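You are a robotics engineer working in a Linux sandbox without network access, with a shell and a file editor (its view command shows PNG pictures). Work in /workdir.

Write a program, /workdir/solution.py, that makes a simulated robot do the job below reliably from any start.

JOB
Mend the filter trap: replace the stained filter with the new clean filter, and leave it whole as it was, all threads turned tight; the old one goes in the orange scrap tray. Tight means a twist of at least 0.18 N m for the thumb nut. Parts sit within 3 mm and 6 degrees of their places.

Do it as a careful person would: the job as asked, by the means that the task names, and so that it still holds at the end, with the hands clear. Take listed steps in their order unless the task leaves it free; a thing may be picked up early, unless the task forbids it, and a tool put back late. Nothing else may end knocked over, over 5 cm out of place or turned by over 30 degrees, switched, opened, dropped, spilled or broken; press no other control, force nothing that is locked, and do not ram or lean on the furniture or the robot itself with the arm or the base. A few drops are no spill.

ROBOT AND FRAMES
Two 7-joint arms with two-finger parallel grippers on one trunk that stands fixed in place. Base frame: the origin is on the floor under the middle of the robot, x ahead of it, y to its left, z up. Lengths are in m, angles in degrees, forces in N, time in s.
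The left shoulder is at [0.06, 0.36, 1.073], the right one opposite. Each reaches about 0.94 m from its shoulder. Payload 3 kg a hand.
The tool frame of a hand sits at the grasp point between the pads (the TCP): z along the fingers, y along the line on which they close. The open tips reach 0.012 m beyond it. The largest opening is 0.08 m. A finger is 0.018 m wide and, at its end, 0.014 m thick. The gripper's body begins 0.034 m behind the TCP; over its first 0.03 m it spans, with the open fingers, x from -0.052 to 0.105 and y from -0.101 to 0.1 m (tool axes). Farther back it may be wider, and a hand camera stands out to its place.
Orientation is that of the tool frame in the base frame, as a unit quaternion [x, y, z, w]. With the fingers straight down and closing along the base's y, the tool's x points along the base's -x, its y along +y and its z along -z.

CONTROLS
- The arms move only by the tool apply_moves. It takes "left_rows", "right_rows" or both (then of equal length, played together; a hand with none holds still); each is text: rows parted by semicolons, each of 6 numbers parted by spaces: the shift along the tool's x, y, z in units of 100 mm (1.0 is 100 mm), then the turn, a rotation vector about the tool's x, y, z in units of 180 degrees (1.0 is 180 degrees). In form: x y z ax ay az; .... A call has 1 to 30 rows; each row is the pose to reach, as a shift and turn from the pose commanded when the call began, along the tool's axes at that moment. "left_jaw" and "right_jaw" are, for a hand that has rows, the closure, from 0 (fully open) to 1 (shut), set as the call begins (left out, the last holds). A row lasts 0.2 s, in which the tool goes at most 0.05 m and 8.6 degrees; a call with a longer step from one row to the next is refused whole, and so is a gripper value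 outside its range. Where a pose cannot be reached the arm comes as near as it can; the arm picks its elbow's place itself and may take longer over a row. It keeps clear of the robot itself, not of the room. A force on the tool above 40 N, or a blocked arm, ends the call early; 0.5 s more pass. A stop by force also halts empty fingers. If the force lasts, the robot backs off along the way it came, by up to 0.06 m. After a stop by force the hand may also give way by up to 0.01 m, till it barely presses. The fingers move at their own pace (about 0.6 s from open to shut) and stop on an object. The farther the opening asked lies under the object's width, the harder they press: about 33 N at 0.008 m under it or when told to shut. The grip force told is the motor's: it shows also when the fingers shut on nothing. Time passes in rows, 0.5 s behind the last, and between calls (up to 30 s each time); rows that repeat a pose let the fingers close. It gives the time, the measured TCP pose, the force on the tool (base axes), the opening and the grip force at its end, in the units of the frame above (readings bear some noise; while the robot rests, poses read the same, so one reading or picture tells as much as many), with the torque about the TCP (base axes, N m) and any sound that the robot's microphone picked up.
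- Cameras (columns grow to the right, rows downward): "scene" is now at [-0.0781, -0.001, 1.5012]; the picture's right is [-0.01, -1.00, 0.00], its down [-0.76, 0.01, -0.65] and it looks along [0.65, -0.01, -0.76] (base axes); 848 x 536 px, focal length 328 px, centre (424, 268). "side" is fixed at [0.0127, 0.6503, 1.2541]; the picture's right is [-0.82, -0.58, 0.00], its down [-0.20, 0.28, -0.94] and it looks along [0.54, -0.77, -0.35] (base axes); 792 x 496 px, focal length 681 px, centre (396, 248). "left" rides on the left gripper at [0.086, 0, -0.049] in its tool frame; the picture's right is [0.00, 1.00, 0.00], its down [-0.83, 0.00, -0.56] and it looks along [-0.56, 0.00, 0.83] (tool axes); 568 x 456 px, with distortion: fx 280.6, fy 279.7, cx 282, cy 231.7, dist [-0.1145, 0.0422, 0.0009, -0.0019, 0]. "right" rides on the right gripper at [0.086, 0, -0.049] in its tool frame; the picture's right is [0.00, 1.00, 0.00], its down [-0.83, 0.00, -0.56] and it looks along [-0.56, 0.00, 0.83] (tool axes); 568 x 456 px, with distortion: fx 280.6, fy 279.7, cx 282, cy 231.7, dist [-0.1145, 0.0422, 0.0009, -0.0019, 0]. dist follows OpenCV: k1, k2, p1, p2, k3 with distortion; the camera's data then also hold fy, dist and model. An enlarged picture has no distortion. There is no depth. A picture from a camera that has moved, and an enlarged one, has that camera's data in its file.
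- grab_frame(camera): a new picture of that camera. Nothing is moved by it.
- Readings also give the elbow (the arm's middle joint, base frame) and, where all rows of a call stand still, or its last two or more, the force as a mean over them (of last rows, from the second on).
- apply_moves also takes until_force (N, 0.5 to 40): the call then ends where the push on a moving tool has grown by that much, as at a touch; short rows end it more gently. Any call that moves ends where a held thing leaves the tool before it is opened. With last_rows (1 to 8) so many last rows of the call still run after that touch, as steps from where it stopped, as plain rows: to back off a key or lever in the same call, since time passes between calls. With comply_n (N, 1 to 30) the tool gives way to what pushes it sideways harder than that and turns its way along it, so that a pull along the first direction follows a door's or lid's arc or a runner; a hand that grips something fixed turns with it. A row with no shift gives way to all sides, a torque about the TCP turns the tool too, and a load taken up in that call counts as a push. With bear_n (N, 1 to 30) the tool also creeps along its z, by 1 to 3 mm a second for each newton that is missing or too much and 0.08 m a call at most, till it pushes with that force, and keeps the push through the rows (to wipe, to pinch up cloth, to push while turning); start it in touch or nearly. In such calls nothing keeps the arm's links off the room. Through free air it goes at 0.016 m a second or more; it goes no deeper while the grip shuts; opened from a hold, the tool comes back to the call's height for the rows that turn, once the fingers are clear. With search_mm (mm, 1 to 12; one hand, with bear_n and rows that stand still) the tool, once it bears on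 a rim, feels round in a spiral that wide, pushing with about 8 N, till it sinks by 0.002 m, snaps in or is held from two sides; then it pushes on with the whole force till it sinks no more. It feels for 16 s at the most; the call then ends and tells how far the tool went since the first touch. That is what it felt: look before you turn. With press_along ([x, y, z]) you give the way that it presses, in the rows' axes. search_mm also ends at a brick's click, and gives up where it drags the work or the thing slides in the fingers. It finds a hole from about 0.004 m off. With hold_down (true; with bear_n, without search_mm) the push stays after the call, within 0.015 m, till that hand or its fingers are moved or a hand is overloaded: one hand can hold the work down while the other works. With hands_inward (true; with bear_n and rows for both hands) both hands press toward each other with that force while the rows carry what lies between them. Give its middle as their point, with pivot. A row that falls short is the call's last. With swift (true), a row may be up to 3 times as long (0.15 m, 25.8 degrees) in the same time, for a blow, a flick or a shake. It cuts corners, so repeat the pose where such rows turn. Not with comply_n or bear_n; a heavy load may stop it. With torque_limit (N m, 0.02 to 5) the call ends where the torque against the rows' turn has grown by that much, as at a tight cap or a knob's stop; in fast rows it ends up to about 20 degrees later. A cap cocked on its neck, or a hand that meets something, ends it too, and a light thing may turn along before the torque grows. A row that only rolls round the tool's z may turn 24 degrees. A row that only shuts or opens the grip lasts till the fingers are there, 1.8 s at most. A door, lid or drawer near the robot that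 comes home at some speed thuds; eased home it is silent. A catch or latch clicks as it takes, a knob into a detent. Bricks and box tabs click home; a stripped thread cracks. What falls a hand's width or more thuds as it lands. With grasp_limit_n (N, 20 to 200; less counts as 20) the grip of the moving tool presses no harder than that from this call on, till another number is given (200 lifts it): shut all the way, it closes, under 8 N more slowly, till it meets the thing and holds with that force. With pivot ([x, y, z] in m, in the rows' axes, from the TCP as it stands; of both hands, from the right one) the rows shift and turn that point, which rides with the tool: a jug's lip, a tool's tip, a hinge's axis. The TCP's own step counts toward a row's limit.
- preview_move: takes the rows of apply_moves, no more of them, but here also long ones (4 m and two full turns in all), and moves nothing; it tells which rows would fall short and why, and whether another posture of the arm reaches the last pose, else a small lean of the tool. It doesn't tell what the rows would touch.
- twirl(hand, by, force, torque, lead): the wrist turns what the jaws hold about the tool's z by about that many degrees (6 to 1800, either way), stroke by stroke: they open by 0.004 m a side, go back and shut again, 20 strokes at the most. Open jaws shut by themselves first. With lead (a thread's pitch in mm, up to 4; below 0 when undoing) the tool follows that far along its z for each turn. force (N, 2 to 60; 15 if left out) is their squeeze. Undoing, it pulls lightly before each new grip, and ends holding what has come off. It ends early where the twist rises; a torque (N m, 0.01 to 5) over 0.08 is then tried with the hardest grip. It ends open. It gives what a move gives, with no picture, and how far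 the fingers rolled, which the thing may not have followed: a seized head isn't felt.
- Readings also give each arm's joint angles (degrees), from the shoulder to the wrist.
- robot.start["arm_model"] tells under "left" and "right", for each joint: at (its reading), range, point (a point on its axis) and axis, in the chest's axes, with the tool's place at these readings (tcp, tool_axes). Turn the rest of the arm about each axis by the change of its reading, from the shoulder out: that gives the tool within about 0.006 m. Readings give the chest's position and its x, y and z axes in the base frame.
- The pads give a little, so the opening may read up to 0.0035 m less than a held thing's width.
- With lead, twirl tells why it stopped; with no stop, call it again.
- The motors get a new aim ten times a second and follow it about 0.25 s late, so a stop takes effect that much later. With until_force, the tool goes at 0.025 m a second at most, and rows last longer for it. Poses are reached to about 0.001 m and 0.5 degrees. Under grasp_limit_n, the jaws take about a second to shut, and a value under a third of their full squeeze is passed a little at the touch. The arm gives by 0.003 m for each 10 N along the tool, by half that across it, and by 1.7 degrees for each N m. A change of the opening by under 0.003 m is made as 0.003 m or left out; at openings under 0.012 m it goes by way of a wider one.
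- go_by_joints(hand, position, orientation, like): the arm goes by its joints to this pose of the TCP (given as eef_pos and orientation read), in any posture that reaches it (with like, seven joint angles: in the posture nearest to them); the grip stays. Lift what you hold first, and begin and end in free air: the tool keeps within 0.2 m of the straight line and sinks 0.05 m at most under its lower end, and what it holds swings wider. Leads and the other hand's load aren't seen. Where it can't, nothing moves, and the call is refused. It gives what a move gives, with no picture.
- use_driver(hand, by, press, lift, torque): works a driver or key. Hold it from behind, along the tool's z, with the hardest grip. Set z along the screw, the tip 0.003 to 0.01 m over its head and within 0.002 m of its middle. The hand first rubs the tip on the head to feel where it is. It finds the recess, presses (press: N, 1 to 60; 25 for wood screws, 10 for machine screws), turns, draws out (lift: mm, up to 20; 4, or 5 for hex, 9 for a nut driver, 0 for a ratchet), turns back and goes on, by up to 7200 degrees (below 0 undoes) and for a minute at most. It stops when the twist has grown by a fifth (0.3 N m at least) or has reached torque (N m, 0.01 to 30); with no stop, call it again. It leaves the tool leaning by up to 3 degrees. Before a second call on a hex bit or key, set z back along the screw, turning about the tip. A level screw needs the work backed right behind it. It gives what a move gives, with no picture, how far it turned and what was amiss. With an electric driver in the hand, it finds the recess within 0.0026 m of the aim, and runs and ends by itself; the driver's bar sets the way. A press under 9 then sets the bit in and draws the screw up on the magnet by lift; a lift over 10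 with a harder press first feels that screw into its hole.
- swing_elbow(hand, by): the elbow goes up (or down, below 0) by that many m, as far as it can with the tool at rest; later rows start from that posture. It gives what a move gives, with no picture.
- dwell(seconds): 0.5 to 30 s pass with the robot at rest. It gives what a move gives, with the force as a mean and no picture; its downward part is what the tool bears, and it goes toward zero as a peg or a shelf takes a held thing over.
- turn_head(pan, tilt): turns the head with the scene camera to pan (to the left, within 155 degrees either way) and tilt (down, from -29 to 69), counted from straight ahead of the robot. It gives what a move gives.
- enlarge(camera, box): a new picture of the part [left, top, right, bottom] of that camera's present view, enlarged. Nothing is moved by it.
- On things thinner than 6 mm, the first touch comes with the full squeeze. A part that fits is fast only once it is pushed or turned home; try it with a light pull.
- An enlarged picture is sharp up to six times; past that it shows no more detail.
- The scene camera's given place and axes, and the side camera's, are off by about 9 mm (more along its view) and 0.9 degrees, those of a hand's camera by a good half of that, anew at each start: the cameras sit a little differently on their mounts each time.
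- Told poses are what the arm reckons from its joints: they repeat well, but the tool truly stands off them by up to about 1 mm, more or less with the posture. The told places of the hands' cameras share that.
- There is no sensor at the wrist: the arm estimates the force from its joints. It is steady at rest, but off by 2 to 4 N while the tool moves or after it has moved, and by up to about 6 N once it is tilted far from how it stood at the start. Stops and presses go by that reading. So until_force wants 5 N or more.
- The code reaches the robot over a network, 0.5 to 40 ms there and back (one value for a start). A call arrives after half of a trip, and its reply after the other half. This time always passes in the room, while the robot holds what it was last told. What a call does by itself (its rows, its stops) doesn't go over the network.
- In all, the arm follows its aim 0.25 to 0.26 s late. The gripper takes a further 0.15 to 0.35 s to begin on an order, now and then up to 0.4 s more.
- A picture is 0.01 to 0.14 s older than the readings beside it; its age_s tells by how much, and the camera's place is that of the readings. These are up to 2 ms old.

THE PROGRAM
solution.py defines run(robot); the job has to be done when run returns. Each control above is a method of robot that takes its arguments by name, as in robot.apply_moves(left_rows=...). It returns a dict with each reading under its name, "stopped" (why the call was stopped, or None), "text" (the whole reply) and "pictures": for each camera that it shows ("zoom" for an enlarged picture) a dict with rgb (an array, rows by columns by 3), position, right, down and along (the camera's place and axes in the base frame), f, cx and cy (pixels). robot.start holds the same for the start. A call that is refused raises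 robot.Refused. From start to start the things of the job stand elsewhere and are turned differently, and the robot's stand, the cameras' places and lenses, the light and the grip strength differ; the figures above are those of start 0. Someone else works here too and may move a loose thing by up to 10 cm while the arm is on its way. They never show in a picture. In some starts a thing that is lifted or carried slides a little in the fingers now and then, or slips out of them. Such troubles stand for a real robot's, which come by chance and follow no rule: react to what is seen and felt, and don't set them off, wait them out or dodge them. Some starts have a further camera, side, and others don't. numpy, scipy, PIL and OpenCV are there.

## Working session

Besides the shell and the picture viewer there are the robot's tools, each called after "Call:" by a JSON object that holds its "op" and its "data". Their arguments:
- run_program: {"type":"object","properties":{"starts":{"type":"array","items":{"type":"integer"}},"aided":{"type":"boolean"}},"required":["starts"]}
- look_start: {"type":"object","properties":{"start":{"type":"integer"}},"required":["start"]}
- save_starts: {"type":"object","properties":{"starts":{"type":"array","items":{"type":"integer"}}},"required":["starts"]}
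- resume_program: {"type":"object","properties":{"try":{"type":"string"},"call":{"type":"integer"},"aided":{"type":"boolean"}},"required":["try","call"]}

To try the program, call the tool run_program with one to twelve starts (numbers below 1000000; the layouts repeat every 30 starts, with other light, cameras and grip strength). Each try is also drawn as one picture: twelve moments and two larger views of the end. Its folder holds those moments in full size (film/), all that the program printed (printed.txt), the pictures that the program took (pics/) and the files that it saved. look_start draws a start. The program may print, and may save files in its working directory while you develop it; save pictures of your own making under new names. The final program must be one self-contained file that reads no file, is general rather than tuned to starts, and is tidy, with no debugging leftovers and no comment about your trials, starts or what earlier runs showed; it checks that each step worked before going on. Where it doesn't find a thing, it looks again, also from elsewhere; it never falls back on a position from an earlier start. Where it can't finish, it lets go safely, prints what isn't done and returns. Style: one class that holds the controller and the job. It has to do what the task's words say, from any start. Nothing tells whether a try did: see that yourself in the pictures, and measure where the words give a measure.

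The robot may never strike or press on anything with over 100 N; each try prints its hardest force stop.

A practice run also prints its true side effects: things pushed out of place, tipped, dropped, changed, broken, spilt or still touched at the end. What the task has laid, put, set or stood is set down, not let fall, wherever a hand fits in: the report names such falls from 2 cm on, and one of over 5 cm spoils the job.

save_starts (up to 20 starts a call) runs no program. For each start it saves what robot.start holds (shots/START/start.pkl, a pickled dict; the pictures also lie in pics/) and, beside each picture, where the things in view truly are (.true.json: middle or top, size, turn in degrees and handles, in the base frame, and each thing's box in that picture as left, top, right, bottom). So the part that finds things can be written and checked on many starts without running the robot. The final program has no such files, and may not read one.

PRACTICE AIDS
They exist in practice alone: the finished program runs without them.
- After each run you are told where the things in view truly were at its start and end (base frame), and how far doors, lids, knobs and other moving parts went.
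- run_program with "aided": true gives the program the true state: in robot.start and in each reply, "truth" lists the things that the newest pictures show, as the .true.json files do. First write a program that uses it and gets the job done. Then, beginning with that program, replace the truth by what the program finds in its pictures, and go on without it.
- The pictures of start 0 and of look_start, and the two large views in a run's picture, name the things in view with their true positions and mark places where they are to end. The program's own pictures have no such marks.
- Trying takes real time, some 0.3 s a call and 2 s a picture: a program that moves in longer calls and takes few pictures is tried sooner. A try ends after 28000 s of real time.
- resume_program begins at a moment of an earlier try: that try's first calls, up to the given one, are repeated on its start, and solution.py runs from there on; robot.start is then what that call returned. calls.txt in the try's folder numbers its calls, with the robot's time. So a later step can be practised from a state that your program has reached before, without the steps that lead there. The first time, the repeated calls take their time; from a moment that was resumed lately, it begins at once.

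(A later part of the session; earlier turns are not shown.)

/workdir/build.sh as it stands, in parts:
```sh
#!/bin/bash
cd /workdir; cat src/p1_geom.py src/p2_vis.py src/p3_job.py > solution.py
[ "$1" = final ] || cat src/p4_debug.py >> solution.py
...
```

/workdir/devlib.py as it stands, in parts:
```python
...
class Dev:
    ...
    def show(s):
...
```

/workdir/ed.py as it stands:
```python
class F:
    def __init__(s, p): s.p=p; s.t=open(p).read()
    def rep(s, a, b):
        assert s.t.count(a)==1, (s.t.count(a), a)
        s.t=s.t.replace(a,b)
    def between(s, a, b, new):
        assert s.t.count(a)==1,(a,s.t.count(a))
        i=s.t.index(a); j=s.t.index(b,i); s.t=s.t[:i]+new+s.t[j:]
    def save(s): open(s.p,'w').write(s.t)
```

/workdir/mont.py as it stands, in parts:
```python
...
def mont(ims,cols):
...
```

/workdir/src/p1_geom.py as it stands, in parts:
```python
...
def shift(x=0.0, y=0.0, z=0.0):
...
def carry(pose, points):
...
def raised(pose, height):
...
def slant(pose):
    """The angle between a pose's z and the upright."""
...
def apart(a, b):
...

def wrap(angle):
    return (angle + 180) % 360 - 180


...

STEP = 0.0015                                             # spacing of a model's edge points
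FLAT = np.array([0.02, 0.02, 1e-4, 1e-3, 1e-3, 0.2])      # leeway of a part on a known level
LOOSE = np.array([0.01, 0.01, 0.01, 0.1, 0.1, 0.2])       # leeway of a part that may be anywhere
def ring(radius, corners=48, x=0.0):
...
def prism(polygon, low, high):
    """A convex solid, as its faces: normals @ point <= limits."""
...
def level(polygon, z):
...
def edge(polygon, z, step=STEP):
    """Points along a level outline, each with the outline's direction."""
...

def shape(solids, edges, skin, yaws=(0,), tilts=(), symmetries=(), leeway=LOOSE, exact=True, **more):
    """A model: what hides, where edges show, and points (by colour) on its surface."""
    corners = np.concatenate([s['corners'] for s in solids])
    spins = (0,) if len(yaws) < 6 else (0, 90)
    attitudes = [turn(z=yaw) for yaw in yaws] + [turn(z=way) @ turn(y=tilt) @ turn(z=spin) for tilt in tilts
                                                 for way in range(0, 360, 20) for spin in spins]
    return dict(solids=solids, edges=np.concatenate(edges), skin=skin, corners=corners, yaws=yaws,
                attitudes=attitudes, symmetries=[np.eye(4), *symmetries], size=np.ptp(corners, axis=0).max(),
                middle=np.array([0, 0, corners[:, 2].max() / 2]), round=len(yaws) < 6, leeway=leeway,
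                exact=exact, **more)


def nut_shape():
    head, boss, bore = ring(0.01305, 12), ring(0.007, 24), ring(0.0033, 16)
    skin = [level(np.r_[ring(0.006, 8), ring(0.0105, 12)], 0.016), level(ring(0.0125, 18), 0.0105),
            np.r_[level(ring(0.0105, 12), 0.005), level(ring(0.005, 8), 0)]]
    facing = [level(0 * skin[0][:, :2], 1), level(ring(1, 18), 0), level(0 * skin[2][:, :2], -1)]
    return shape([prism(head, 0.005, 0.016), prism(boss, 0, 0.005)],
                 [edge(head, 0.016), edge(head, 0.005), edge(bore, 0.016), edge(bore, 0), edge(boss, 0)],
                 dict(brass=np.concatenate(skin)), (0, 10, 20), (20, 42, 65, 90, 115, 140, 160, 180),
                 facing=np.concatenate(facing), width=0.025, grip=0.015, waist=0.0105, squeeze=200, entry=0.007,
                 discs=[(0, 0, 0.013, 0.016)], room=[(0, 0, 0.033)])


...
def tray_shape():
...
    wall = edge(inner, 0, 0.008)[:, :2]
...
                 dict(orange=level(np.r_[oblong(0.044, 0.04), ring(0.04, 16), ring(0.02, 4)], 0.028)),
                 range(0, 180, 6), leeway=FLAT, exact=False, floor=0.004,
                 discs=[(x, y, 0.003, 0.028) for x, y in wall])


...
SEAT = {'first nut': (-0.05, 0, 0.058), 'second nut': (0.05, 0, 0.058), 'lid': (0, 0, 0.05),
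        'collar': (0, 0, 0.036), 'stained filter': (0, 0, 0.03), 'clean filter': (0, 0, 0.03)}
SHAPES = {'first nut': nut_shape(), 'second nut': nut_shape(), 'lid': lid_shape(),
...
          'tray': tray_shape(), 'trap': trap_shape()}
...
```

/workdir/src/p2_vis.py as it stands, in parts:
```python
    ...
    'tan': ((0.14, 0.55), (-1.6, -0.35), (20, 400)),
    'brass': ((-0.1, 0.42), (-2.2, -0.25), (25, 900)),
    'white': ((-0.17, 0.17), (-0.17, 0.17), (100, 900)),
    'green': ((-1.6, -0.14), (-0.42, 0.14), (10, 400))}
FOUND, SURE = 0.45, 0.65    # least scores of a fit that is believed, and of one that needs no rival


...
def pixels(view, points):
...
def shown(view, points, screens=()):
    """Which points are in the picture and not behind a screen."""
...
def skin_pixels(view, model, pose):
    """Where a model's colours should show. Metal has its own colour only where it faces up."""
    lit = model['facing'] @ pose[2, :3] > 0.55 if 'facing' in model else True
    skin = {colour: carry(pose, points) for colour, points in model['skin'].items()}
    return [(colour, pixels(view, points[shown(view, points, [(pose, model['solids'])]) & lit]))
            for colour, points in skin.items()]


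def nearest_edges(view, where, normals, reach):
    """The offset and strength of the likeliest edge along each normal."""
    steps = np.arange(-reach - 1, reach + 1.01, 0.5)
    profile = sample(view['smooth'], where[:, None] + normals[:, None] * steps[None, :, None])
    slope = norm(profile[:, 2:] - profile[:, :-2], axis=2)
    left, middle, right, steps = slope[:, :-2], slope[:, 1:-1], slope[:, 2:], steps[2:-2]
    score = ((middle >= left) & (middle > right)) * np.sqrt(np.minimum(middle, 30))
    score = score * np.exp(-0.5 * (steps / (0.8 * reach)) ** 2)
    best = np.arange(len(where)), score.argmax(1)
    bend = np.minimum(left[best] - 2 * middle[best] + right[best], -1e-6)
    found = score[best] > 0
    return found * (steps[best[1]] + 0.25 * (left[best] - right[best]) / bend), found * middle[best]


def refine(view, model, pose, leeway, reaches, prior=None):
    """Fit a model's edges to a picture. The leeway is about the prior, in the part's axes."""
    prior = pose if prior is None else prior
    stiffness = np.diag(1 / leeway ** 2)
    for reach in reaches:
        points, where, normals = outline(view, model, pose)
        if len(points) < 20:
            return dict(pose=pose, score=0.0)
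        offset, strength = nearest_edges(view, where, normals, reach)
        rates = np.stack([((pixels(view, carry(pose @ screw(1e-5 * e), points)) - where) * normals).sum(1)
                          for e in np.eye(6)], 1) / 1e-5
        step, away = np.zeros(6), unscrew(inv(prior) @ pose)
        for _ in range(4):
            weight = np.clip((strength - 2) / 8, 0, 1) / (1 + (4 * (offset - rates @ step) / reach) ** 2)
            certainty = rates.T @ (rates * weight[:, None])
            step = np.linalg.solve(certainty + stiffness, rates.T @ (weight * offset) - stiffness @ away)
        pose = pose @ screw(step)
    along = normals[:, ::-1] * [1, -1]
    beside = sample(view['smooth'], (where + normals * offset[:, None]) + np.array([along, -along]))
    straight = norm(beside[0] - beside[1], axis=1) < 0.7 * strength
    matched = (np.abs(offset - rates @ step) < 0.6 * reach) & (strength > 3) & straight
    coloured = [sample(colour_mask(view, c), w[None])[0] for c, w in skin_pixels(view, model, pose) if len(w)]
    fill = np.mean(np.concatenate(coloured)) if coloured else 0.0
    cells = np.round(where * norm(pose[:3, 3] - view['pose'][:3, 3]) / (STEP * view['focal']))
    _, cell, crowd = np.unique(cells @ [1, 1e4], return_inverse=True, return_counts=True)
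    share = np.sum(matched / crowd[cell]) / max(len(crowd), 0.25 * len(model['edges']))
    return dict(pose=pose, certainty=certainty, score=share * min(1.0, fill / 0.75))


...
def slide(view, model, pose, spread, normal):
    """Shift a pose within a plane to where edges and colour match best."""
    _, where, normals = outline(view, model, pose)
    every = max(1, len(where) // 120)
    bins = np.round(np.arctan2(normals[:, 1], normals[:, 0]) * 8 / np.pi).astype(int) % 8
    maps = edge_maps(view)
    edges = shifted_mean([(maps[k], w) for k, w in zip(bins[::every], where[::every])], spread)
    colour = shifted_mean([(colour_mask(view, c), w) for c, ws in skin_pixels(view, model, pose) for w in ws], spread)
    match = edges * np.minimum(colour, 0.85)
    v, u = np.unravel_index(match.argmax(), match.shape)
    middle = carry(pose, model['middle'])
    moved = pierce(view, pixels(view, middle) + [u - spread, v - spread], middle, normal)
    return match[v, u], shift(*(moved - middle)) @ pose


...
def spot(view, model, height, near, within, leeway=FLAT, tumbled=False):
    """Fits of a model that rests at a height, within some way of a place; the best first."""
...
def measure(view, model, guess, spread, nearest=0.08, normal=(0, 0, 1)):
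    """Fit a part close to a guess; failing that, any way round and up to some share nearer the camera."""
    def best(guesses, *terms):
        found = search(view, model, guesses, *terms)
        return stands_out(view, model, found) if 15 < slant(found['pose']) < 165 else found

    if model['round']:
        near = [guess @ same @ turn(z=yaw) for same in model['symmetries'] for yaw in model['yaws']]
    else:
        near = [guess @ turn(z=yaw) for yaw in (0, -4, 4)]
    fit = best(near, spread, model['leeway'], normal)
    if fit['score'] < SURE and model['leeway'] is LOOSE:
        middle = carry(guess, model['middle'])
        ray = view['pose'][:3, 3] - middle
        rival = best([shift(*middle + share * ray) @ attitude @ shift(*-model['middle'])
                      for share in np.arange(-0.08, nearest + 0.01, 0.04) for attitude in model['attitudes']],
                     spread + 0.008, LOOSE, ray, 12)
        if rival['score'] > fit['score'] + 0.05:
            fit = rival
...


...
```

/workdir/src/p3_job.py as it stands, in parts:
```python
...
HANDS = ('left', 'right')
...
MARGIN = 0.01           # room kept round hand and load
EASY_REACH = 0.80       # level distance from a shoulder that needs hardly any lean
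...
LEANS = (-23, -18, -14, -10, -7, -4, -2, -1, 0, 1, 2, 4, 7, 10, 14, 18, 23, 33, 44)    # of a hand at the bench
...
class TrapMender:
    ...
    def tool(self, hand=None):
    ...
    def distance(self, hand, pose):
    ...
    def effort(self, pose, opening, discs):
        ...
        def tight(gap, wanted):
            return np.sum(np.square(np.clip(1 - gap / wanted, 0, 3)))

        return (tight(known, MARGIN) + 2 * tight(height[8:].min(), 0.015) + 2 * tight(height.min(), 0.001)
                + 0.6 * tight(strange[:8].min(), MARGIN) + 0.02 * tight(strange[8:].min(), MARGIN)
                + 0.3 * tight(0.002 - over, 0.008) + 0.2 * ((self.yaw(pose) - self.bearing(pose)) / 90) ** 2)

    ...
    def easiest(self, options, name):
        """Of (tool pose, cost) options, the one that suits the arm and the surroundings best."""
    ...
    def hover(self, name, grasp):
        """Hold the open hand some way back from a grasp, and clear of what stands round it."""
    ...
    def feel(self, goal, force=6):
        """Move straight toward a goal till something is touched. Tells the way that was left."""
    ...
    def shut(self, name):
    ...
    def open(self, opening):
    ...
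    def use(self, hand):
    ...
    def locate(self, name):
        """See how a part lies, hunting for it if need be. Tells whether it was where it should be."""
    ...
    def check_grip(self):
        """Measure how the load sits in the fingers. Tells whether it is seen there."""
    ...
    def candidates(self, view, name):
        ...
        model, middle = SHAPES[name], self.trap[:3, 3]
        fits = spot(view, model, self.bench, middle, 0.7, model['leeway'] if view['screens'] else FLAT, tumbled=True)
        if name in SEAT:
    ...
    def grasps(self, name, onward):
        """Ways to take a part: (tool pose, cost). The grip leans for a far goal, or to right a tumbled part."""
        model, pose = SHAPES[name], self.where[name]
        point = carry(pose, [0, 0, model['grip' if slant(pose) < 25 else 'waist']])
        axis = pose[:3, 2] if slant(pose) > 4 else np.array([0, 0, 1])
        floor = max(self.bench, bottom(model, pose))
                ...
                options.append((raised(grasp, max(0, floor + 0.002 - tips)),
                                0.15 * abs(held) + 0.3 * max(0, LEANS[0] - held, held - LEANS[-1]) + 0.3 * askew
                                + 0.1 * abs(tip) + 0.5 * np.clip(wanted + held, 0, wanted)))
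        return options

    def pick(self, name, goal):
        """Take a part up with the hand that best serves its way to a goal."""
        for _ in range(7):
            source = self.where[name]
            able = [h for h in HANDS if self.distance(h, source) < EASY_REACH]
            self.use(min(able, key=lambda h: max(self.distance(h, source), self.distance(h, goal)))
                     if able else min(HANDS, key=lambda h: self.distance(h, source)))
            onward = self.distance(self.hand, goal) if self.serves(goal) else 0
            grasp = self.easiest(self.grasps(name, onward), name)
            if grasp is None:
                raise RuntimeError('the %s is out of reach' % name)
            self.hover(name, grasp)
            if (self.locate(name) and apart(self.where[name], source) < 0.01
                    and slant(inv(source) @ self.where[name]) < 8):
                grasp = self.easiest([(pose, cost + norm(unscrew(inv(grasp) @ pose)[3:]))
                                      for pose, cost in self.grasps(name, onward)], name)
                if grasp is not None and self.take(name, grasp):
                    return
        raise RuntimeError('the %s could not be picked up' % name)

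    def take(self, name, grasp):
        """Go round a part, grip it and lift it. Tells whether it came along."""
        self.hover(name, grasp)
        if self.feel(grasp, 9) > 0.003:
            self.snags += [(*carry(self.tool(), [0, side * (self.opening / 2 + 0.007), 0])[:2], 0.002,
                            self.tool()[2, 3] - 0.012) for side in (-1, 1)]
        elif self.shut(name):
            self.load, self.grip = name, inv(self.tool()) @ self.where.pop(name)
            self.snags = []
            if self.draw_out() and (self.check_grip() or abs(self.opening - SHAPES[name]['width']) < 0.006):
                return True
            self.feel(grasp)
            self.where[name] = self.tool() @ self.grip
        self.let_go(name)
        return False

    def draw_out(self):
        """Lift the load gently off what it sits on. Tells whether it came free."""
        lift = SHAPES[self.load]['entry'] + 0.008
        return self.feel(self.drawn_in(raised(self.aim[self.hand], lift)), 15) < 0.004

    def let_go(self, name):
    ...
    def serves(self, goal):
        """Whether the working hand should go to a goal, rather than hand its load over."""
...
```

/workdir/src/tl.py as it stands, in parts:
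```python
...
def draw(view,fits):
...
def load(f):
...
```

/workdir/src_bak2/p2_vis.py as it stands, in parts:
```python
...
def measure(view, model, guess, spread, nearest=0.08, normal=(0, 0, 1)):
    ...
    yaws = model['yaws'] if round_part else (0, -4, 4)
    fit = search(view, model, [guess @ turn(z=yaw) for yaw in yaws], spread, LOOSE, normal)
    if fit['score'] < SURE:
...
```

View /workdir/v/m.png

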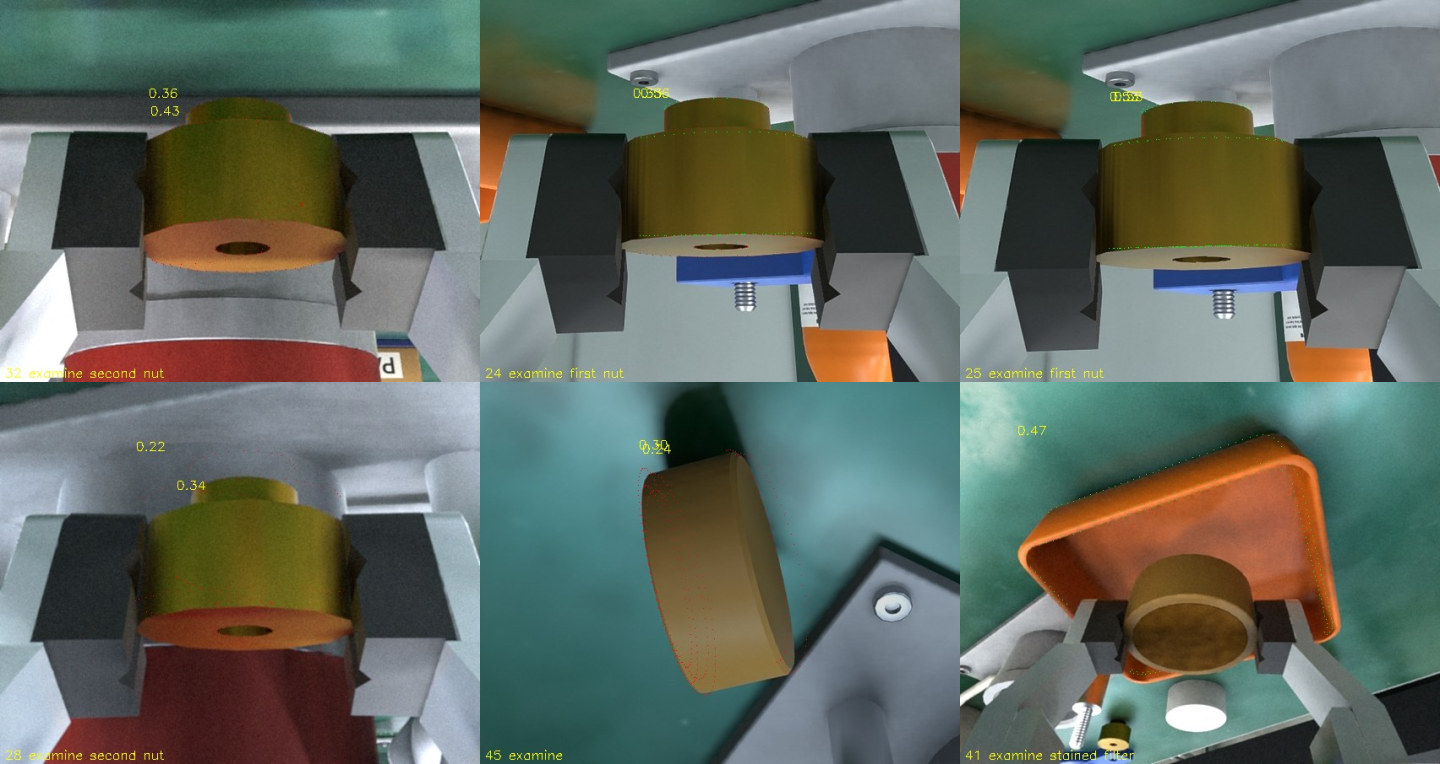

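```bash
cd /workdir && python - <<'EOF'
from ed import F
p=F('src/p1_geom.py')
p.between("    skin = [level(np.r_[ring(0.006, 8)","                 discs=[(0, 0, 0.013, 0.016)]",'''    skin = np.r_[level(np.r_[ring(0.006, 8), ring(0.0105, 12)], 0.016), level(ring(0.0105, 12), 0.005),
                 level(ring(0.013, 16), 0.008), level(ring(0.013, 16), 0.013), level(ring(0.005, 8), 0)]
    return shape([prism(head, 0.005, 0.016), prism(boss, 0, 0.005)],
                 [edge(head, 0.016), edge(head, 0.005), edge(bore, 0.016), edge(bore, 0), edge(boss, 0)],
                 dict(brass=skin), (0, 10, 20), (20, 42, 65, 90, 115, 140, 160, 180), fill=0.4,
                 width=0.025, grip=0.015, waist=0.0105, squeeze=200, entry=0.007,
''')
p.rep("symmetries=(), leeway=LOOSE, exact=True, **more):","symmetries=(), fill=0.75, exact=True, **more):")
p.rep("round=len(yaws) < 6, leeway=leeway,\n                exact=exact, **more)","round=len(yaws) < 6, fill=fill,\n                exact=exact, **more)")
p.rep("leeway=FLAT, exact=False, floor=0.004,\n                 discs=","exact=False, floor=0.004, discs=")
i=p.t.index("FLAT = np.array"); j=p.t.index("\n\n",i); lee=p.t[i:j]; p.t=p.t[:i-1]+p.t[j:]
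p.rep("STEP = 0.0015                                             # spacing","STEP = 0.0015    # spacing")
p.save()
p=F('src/p2_vis.py')
p.rep("that needs no rival\n","that needs no rival\n"+lee+"\n")
p.between('''    """Where a model's colours should show. Metal''',"def nearest_edges",'''    """Where a model's colours should show."""
    skin = {colour: carry(pose, points) for colour, points in model['skin'].items()}
    return [(colour, pixels(view, points[shown(view, points, [(pose, model['solids'])])]))
            for colour, points in skin.items()]


''')
p.rep("min(1.0, fill / 0.75)","min(1.0, fill / model['fill'])")
p.rep("np.minimum(colour, 0.85)","np.minimum(colour / model['fill'], 1.1)")
p.rep("spread, model['leeway'], normal)","spread, LOOSE, normal)")
p.rep("and model['leeway'] is LOOSE:","and model['exact']:")
p.rep("(-2.2, -0.25), (25, 900)","(-2.2, -0.18), (25, 900)")
p.save()
p=F('src/p3_job.py')
p.rep("model['leeway'] if view['screens'] else FLAT","LOOSE if view['screens'] and name in SEAT else FLAT")
p.rep("            return np.sum(np.square(np.clip(1 - gap / wanted, 0, 3)))","            return np.sum(np.square(np.clip(1 - gap / wanted, 0, 3)))")
p.rep("        return (tight(known, MARGIN) + 2 *","        return (tight(known, MARGIN) + 6 * tight(known.min() + 0.002, 0.002) + 2 *") 
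p.rep(''' + 2 * tight(height[8:].min(), 0.015) + 2 * tight(height.min(), 0.001)
''','''
                + 2 * tight(height[8:].min(), 0.015) + 2 * tight(height.min(), 0.001)
''')
p.rep('''        point = carry(pose, [0, 0, model['grip' if slant(pose) < 25 else 'waist']])
''','''        point = (carry(pose, [0, 0, model['grip']]) if slant(pose) < 25
                 else carry(raised(pose, 0.006), [0, 0, model['waist']]))
''')
p.rep('''                                0.15 * abs(held) + 0.3 * max(0, LEANS[0] - held, held - LEANS[-1]) + 0.3 * askew
                                + 0.1 * abs(tip) + 0.5 * np.clip(wanted + held, 0, wanted)))''','''                                0.15 * min(abs(held), 30) + 0.06 * max(0, LEANS[0] - held, held - LEANS[-1])
                                + 0.3 * askew + 0.1 * abs(tip) + 0.5 * np.clip(wanted + held, 0, wanted)))''')
p.between("    def pick(self, name, goal):","    def draw_out",'''    def pick(self, name, goal):
        """Take a part up with the hand that best serves its way to a goal. A failed grasp is not tried again."""
        failed = []

        def choose(like=None):
            onward = self.distance(self.hand, goal) if self.serves(goal) else 0
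            choice = self.easiest([(pose, cost + sum(max(0, 8 - turned(pose, other) / 5) for other in failed)
                                    + (0 if like is None else turned(pose, like) / 60))
                                   for pose, cost in self.grasps(name, onward)], name)
            if choice is None:
                raise RuntimeError('the %s is out of reach' % name)
            return choice

        for _ in range(8):
            source = self.where[name]
            able = [h for h in HANDS if self.distance(h, source) < EASY_REACH]
            self.use(min(able, key=lambda h: max(self.distance(h, source), self.distance(h, goal)))
                     if able else min(HANDS, key=lambda h: self.distance(h, source)))
            grasp = choose()
            self.hover(name, grasp)
            if (self.locate(name) and apart(self.where[name], source) < 0.01
                    and slant(inv(source) @ self.where[name]) < 8):
                failed.append(choose(grasp))
                if self.take(name, failed[-1]):
                    return
        raise RuntimeError('the %s could not be picked up' % name)

    def take(self, name, grasp):
        """Go round a part, grip it and lift it. Tells whether it came along."""
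        self.hover(name, grasp)
        if self.feel(grasp, 9) < 0.003 and self.shut(name):
            self.load, self.grip = name, inv(self.tool()) @ self.where.pop(name)
            self.snags = []
            if self.draw_out() and (self.check_grip() or abs(self.opening - SHAPES[name]['width']) < 0.006):
                return True
            self.feel(grasp)
            self.where[name] = self.tool() @ self.grip
        self.let_go(name)
        return False

''')
p.rep("                failed.append(choose(grasp))\n                if self.take(name, failed[-1]):\n                    return\n","                grasp = choose(grasp)\n                if self.take(name, grasp):\n                    return\n                failed.append(grasp)\n")
p.save()
p=F('src/p1_geom.py')
p.rep("def wrap(angle):",'''def turned(a, b):
    """The angle between two poses."""
    return np.degrees(np.arccos(np.clip((np.sum(a[:3, :3] * b[:3, :3]) - 1) / 2, -1, 1)))


def wrap(angle):''')
p.save()
EOF
cd src && time python t11.py '017_*' | grep -v "017__61"
cat > t12.py <<'EOF'
exec(open('tl.py').read())
for r,n,name in (('017_start63',29,'first nut'),('017_start62',40,'stained filter'),('017_start67',40,'stained filter'),('017_start67',44,'stained filter'),('017_start71',44,'stained filter')):
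    d=load('../runs/%s/view%03d.pkl'%(r,n)); m=SHAPES[name]
    F=spot(d['v'],m,d['trap'][2,3],d['trap'][:3,3],0.7,LOOSE,True)
    print(r,n,[(np.round(carry(f['pose'],m['middle'])*1000).astype(int).tolist(),round(f['score'],2)) for f in F[:5]])
EOF
python t12.py
```

```text
clean filter    check_grip n= 14 old min 0.66 med 0.82 err 1.25/1.9 | new min 0.63 med 0.83 err 1.18/1.7
clean filter    inspect    n= 14 old min 0.72 med 0.82 err 1.03/1.4 | new min 0.76 med 0.83 err 1.09/2.0
clean filter    hunt       n=  2 old min 0.93 med 0.96 err 0.78/1.2 | new min 0.94 med 0.97 err 0.77/1.1
collar          check_grip n= 38 old min 0.74 med 0.85 err 1.07/1.9 | new min 0.77 med 0.86 err 1.06/1.9
collar          inspect    n= 38 old min 0.82 med 0.96 err 1.23/2.1 | new min 0.82 med 0.96 err 1.20/2.0
collar          hunt       n=  6 old min 0.97 med 0.99 err 1.46/2.5 | new min 0.33 med 0.99 err 1.95/4.2
lid             check_grip n= 38 old min 0.90 med 0.94 err 1.18/1.8 | new min 0.90 med 0.94 err 1.19/1.7
lid             inspect    n= 38 old min 0.84 med 0.94 err 1.36/2.4 | new min 0.88 med 0.94 err 1.40/2.5
lid             hunt       n=  5 old min 0.81 med 0.92 err 1.81/2.5 | new min 0.83 med 0.93 err 1.76/2.4
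nut             check_grip n= 79 old min 0.58 med 0.95 err 1.01/2.0 | new min 0.88 med 0.96 err 1.01/2.0
nut             inspect    n= 82 old min 0.94 med 0.98 err 0.95/1.6 | new min 0.93 med 0.98 err 0.94/1.6
nut             hunt       n= 13 old min 0.95 med 0.97 err 0.80/1.6 | new min 0.93 med 0.97 err 0.75/1.5
stained filter  check_grip n= 19 old min 0.41 med 0.67 err 1.00/1.6 | new min 0.70 med 0.78 err 1.06/1.6
stained filter  inspect    n= 22 old min 0.45 med 0.82 err 1.25/2.1 | new min 0.72 med 0.83 err 1.42/2.4
stained filter  hunt       n= 11 old min 0.42 med 0.54 err 2.32/3.7 | new min 0.66 med 0.74 err 2.55/3.7
tray            inspect    n= 12 old min 0.52 med 0.82 err 1.19/2.0 | new min 0.58 med 0.82 err 1.23/3.4
017__62/42 hunt stained filter old 0.47 (31) new 0.48 (30.9) slant 15 true 166 bottom 30
017__63/30 hunt nut old 0.78 (166) new 0.38 (155.1) slant 142 true 0 bottom 16
017__63/31 inspect nut old 0.67 (183) new 0.37 (184.7) slant 89 true 0 bottom 20
017__67/43 hunt stained filter old 0.64 (8) new 0.59 (10.7) slant 90 true 91 bottom -5
017__67/45 hunt stained filter old 0.83 (999) new 0.40 (999.0) slant 44 true -1 bottom 14
017__68/51 hunt stained filter old 0.73 (999) new 0.44 (999.0) slant 90 true -1 bottom 22
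017__68/63 hunt stained filter old 0.26 (405) new 0.40 (405.6) slant 42 true 180 bottom -29
017__68/83 hunt collar old 0.99 (1) new 0.33 (4.2) slant 17 true 167 bottom -6
017__70/47 inspect stained filter old 0.81 (999) new 0.35 (999.0) slant 114 true -1 bottom 29
017__70/48 inspect stained filter old 0.80 (999) new 0.36 (999.0) slant 115 true -1 bottom 32
017__70/49 inspect stained filter old 0.78 (999) new 0.36 (999.0) slant 115 true -1 bottom 32
017__70/50 inspect stained filter old 0.80 (999) new 0.40 (999.0) slant 113 true -1 bottom 38
017__71/45 hunt stained filter old 0.30 (6) new 0.40 (3.2) slant 71 true 91 bottom 1
017__71/58 hunt stained filter old 0.28 (4) new 0.37 (5.2) slant 72 true 91 bottom 2
017_start63 29 [([610, 20, 767], np.float64(0.93)), ([644, 124, 772], np.float64(0.83)), ([522, -74, 775], np.float64(0.59)), ([813, 167, 775], np.float64(0.54)), ([954, -152, 771], np.float64(0.47))]
017_start62 40 [([625, 160, 772], np.float64(0.99)), ([936, 279, 781], np.float64(0.31)), ([560, 242, 776], np.float64(0.28))]
017_start67 40 [([977, 259, 772], np.float64(0.47)), ([877, 188, 784], np.float64(0.34)), ([603, 206, 781], np.float64(0.26)), ([622, 275, 779], np.float64(0.25))]
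017_start67 44 [([963, 265, 791], np.float64(0.82)), ([882, 180, 783], np.float64(0.43))]
017_start71 44 [([589, -53, 785], np.float64(0.39)), ([488, -145, 775], np.float64(0.3)), ([967, 173, 782], np.float64(0.27)), ([595, -48, 790], np.float64(0.2))]
real	1m15.134s
user	2m12.986s
sys	0m1.558s
```

```bash
cd /workdir && cat > src/t13.py <<'EOF'
exec(open('tl.py').read())
ims=[]
d=load('../runs/017_start68/view083.pkl'); m=SHAPES['collar']; t=[t for t in d['truth'] if t['name']=='red collar'][0]
for dx in ((0,0,0),(.002,0,0),(0,.003,0.002)):
    f=measure(d['v'],m,shift(*np.array(t['centre'])+dx-m['middle']),0.008,nearest=0.32); print(f['score'],slant(f['pose']),(carry(f['pose'],m['middle'])-t['centre'])*1000); ims.append(draw(d['v'],[(m,f)]))
d=load('../runs/017_start67/view044.pkl'); m=SHAPES['stained filter']
F=spot(d['v'],m,d['trap'][2,3],d['trap'][:3,3],0.7,LOOSE,True); ims.append(draw(d['v'],[(m,f) for f in F[:2]]))
cv2.imwrite('../v/m.png',mont([cv2.resize(i,None,fx=.7,fy=.7,interpolation=cv2.INTER_AREA) for i in ims],2))
EOF
cd src && python t13.py
```

```text
0.989952718676123 13.213218495622653 [ 0.48 -0.63 -0.9 ]
0.9845788849347569 13.22055626277641 [ 0.48 -0.63 -0.91]
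0.9912587412587412 13.238104829201697 [ 0.47 -0.63 -0.88]
```

View /workdir/v/m.png

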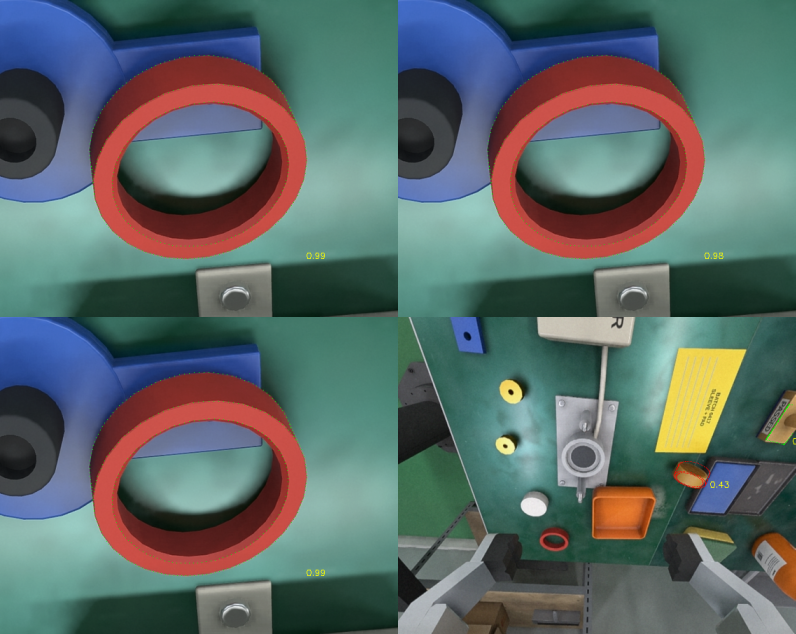

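```bash
cd /workdir && cat build.sh && cat x_inj.py && wc -l src/p*.py && cat src/p1_geom.py
```

```text
#!/bin/bash
cd /workdir; cat src/p1_geom.py src/p2_vis.py src/p3_job.py > solution.py
[ "$1" = final ] || cat src/p4_debug.py >> solution.py
[ -n "$2" ] && cat $2 >> solution.py
python -c "import solution" && wc -l solution.py
INJECT, CHANCE, WILD, SEED = 4, 0.3, 0.35, 0
  240 src/p1_geom.py
  321 src/p2_vis.py
  886 src/p3_job.py
   98 src/p4_debug.py
 1545 total
"""Mend the filter trap: take it apart, swap its filter, build it up again and tighten it.

Lengths are in m, angles in degrees. A pose is a 4 x 4 matrix. A part's own frame has its
origin in the middle of its underside, z up, and x along the lid's bar.
"""
import cv2
import numpy as np
from numpy.linalg import inv, norm
from scipy.optimize import least_squares
from scipy.spatial.transform import Rotation


# ---------------------------------------------------------------- poses

def shift(x=0.0, y=0.0, z=0.0):
    pose = np.eye(4)
    pose[:3, 3] = x, y, z
    return pose


def screw(vector):
    """The pose of a shift and a rotation vector (radians)."""
    pose = shift(*vector[:3])
    pose[:3, :3] = cv2.Rodrigues(np.array(vector[3:], float))[0]
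    return pose


def unscrew(pose):
    return np.r_[pose[:3, 3], Rotation.from_matrix(pose[:3, :3]).as_rotvec()]


def turn(x=0.0, y=0.0, z=0.0):
    return screw(np.radians([0, 0, 0, x, y, z]))


def carry(pose, points):
    return np.asarray(points) @ pose[:3, :3].T + pose[:3, 3]


def raised(pose, height):
    return shift(z=height) @ pose


def heading(pose):
    return np.degrees(np.arctan2(pose[1, 0] - pose[0, 1], pose[0, 0] + pose[1, 1]))


def slant(pose):
    """The angle between a pose's z and the upright."""
    return np.degrees(np.arccos(np.clip(pose[2, 2], -1, 1)))


def lean(grip):
    """How far the tool has to lean about its y for a part in this grip to stand upright."""
    return np.degrees(np.arctan2(grip[0, 2], -grip[2, 2]))


def apart(a, b):
    return norm(a[:2, 3] - b[:2, 3])


def turned(a, b):
    """The angle between two poses."""
    return np.degrees(np.arccos(np.clip((np.sum(a[:3, :3] * b[:3, :3]) - 1) / 2, -1, 1)))


def wrap(angle):
    return (angle + 180) % 360 - 180


DOWN = turn(y=180)


# ---------------------------------------------------------------- shapes of the parts

STEP = 0.0015    # spacing of a model's edge points


def ring(radius, corners=48, x=0.0):
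    angles = np.arange(corners) * 2 * np.pi / corners
    return np.c_[x + radius * np.cos(angles), radius * np.sin(angles)]


def oblong(a, b, corner=0.0):
    signs = np.array([[1, 1], [-1, 1], [-1, -1], [1, -1]])
    if not corner:
        return signs * [a, b]
    arcs = ring(corner, 12)
    return np.array([s * [a - corner, b - corner] + arcs[(3 * i + k) % 12]
                     for i, s in enumerate(signs) for k in range(4)])


def prism(polygon, low, high):
    """A convex solid, as its faces: normals @ point <= limits."""
    sides = np.roll(polygon, -1, 0) - polygon
    out = np.c_[sides[:, 1], -sides[:, 0]] / norm(sides, axis=1)[:, None]
    return dict(normals=np.r_[np.c_[out, np.zeros(len(out))], [[0, 0, 1], [0, 0, -1]]],
                limits=np.r_[(out * polygon).sum(1), high, -low],
                corners=np.r_[level(polygon, low), level(polygon, high)])


def level(polygon, z):
    return np.c_[polygon, np.full(len(polygon), z)]


def edge(polygon, z, step=STEP):
    """Points along a level outline, each with the outline's direction."""
    rows = []
    for a, b in zip(polygon, np.roll(polygon, -1, 0)):
        count = max(1, round(norm(b - a) / step))
        rows += [[*(a + (b - a) * (i + 0.5) / count), z, *((b - a) / norm(b - a)), 0]
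                 for i in range(count)]
    return np.array(rows)


def shape(solids, edges, skin, yaws=(0,), tilts=(), symmetries=(), fill=0.75, exact=True, **more):
    """A model: what hides, where edges show, and points (by colour) on its surface."""
    corners = np.concatenate([s['corners'] for s in solids])
    spins = (0,) if len(yaws) < 6 else (0, 90)
    attitudes = [turn(z=yaw) for yaw in yaws] + [turn(z=way) @ turn(y=tilt) @ turn(z=spin) for tilt in tilts
                                                 for way in range(0, 360, 20) for spin in spins]
    return dict(solids=solids, edges=np.concatenate(edges), skin=skin, corners=corners, yaws=yaws,
                attitudes=attitudes, symmetries=[np.eye(4), *symmetries], size=np.ptp(corners, axis=0).max(),
                middle=np.array([0, 0, corners[:, 2].max() / 2]), round=len(yaws) < 6, fill=fill,
                exact=exact, **more)


def nut_shape():
    head, boss, bore = ring(0.01305, 12), ring(0.007, 24), ring(0.0033, 16)
    skin = np.r_[level(np.r_[ring(0.006, 8), ring(0.0105, 12)], 0.016), level(ring(0.0105, 12), 0.005),
                 level(ring(0.013, 16), 0.008), level(ring(0.013, 16), 0.013), level(ring(0.005, 8), 0)]
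    return shape([prism(head, 0.005, 0.016), prism(boss, 0, 0.005)],
                 [edge(head, 0.016), edge(head, 0.005), edge(bore, 0.016), edge(bore, 0), edge(boss, 0)],
                 dict(brass=skin), (0, 10, 20), (20, 42, 65, 90, 115, 140, 160, 180), fill=0.4,
                 width=0.025, grip=0.015, waist=0.0105, squeeze=200, entry=0.007,
                 discs=[(0, 0, 0.013, 0.016)], room=[(0, 0, 0.033)])


def lid_shape(z=0.0, holes=True):
    bar, disc, nozzle = oblong(0.064, 0.013), ring(0.029, 96), ring(0.011, 32)
    arms = np.r_[edge(bar, z + 0.0003), edge(bar, z + 0.0079)]
    edges = [arms[norm(arms[:, :2], axis=1) > 0.030], edge(disc, z), edge(disc, z + 0.008),
             edge(nozzle, z + 0.0084), edge(nozzle, z + 0.0297), edge(ring(0.006, 24), z + 0.03)]
    if holes:
        edges += [edge(ring(0.0035, 24, x), z + 0.008) for x in (-0.05, 0.05)]
    face = np.r_[ring(0.021, 16), oblong(0.034, 0.008), oblong(0.044, 0.009), oblong(0.06, 0.009)]
    return shape([prism(bar, z, z + 0.008), prism(disc[::2], z, z + 0.008), prism(nozzle, z + 0.008, z + 0.03)],
                 edges, dict(blue=level(face, z + 0.008)), range(0, 180, 6), (15, 35, 60), [turn(z=180)],
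                 width=0.022, grip=0.023, waist=0.021, squeeze=200, entry=0.015,
                 discs=[(0, 0, 0.029, 0.008), (0, 0, 0.011, 0.03), (-0.048, 0, 0.021, 0.008),
                        (0.048, 0, 0.021, 0.008)],
                 room=[(0, 0, 0.031), (-0.048, 0, 0.022), (0.048, 0, 0.022)])


def disc_shape(colour, radius, height, inner=(), bevel=0.0, **more):
    """A filter (with bevelled rims) or the collar (hollow). Inner rings are (radius, height)."""
    rim, ends = ring(radius - bevel, 72), (bevel, height - bevel)
    face = np.r_[ring(0.8 * radius, 12), ring(0.4 * radius, 4)] if bevel else ring((radius + inner[0][0]) / 2, 16)
    edges = [edge(rim, z) for z in ends] + [edge(ring(r, 60), z) for r, z in inner]
    skin = np.r_[level(face, 0), level(face, height), level(ring(radius, 16), height / 2)]
    tilts = (20, 45, 70, 90) + (110, 135, 160, 180) * (len(inner) == 1)
    return shape([prism(rim[::2], *ends)], edges, {colour: skin}, (0,), tilts,
                 [shift(z=height) @ turn(x=180)], width=2 * radius, waist=height / 2, squeeze=20,
                 discs=[(0, 0, radius, height)], room=[(0, 0, radius + 0.021)], **more)


def tray_shape():
    outer, inner = oblong(0.055, 0.05, 0.009), oblong(0.0525, 0.0475, 0.0065)
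    wall = edge(inner, 0, 0.008)[:, :2]
    return shape([prism(outer, 0, 0.0275)],
                 [edge(outer, 0.0275, 0.003), edge(inner, 0.0275, 0.003), edge(outer, 0.003, 0.003)],
                 dict(orange=level(np.r_[oblong(0.044, 0.04), ring(0.04, 16), ring(0.02, 4)], 0.028)),
                 range(0, 180, 6), exact=False, floor=0.004, discs=[(x, y, 0.003, 0.028) for x, y in wall])


def trap_shape():
    """The whole trap, with its origin on the bench."""
    plate, cup = oblong(0.07, 0.04), ring(0.029, 96)
    lid, posts = lid_shape(SEAT['lid'][2], holes=False), (-0.05, 0.05)
    heads = [ring(0.0129, 36, x) for x in posts]
    return shape([prism(cup[::2], 0.006, 0.05)] + lid['solids'] + [prism(head, 0.063, 0.074) for head in heads]
                 + [prism(ring(0.007, 16, x), 0.058, 0.063) for x in posts],
                 [edge(plate, 0.0057, 0.003), edge(cup, 0.0362), lid['edges']]
                 + [edge(head, z) for head in heads for z in (0.063, 0.074)]
                 + [edge(ring(0.0033, 16, x), 0.074) for x in posts],
                 dict(blue=lid['skin']['blue'], red=level(ring(0.029, 24), 0.043),
                      brass=level(np.concatenate([ring(0.009, 10, x) for x in posts]), 0.074)),
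                 range(0, 180, 6),
                 discs=[(0, 0, 0.029, 0.036)] + [(x, 0, 0.007, 0.05) for x in posts]
                 + [(x, 0, 0.003, 0.065) for x in posts]
                 + [(x, y, 0.02, 0.008) for x in np.linspace(-0.053, 0.053, 7) for y in (-0.022, 0.022)])


SEAT = {'first nut': (-0.05, 0, 0.058), 'second nut': (0.05, 0, 0.058), 'lid': (0, 0, 0.05),
        'collar': (0, 0, 0.036), 'stained filter': (0, 0, 0.03), 'clean filter': (0, 0, 0.03)}
SHAPES = {'first nut': nut_shape(), 'second nut': nut_shape(), 'lid': lid_shape(),
          'collar': disc_shape('red', 0.029, 0.014, [(0.024, 0), (0.024, 0.014)], grip=0.014, entry=0.012),
          'stained filter': disc_shape('tan', 0.022, 0.018, [(0.0185, 0.018)], bevel=0.0002, grip=0.02, entry=0.006),
          'clean filter': disc_shape('white', 0.022, 0.018, bevel=0.0002, grip=0.02, entry=0.006),
          'tray': tray_shape(), 'trap': trap_shape()}


def bottom(model, pose):
    return carry(pose, model['corners'])[:, 2].min()


def grounded(model, attitude):
    """A part in some attitude, with its middle over the origin and its lowest corner on the level."""
    return shift(*-carry(attitude, model['middle'])[:2], -bottom(model, attitude)) @ attitude


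def likest(model, pose, other):
    """Of the poses in which a part looks the same, the one that is most like another."""
    axis = 2 if model['round'] else 0
    pose = max((pose @ same for same in model['symmetries']), key=lambda p: p[:3, axis] @ other[:3, axis])
    return pose @ turn(z=-heading(inv(other) @ pose)) if model['round'] else pose


def hand_discs(pose, opening):
    """The fingers (the first eight) and the hand as level discs: x, y, radius and height of the underside."""
    fingers = [(x, side * (opening / 2 + out), z, radius) for side in (-1, 1) for x in (-0.004, 0.004)
               for out, z, radius in ((0.007, 0.012, 0.008), (0.011, -0.01, 0.012))]
    body = [(x, y, -0.034, 0.014) for x in np.linspace(-0.042, 0.095, 7) for y in np.linspace(-0.09, 0.09, 9)]
    discs = np.array(fingers + body)
    points = carry(pose, discs[:, :3])
    return np.c_[points[:, :2], discs[:, 3], points[:, 2] - discs[:, 3] * np.hypot(*pose[:2, 2])]


def gaps(these, those):
    """The level gaps between two sets of discs."""
    return norm(these[:, None, :2] - those[:, :2], axis=2) - these[:, 2:3] - those[:, 2]


def finger_solids(opening):
    """The fingers, in the tool's frame, as far as they hide things from the hand's camera."""
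    return [prism(oblong(x, 0.009) + [0, side * (opening / 2 + out)], low, high)
            for side in (-1, 1)
            for x, out, low, high in ((0.011, 0.0075, -0.012, 0.013), (0.015, 0.015, -0.04, -0.006))]
```

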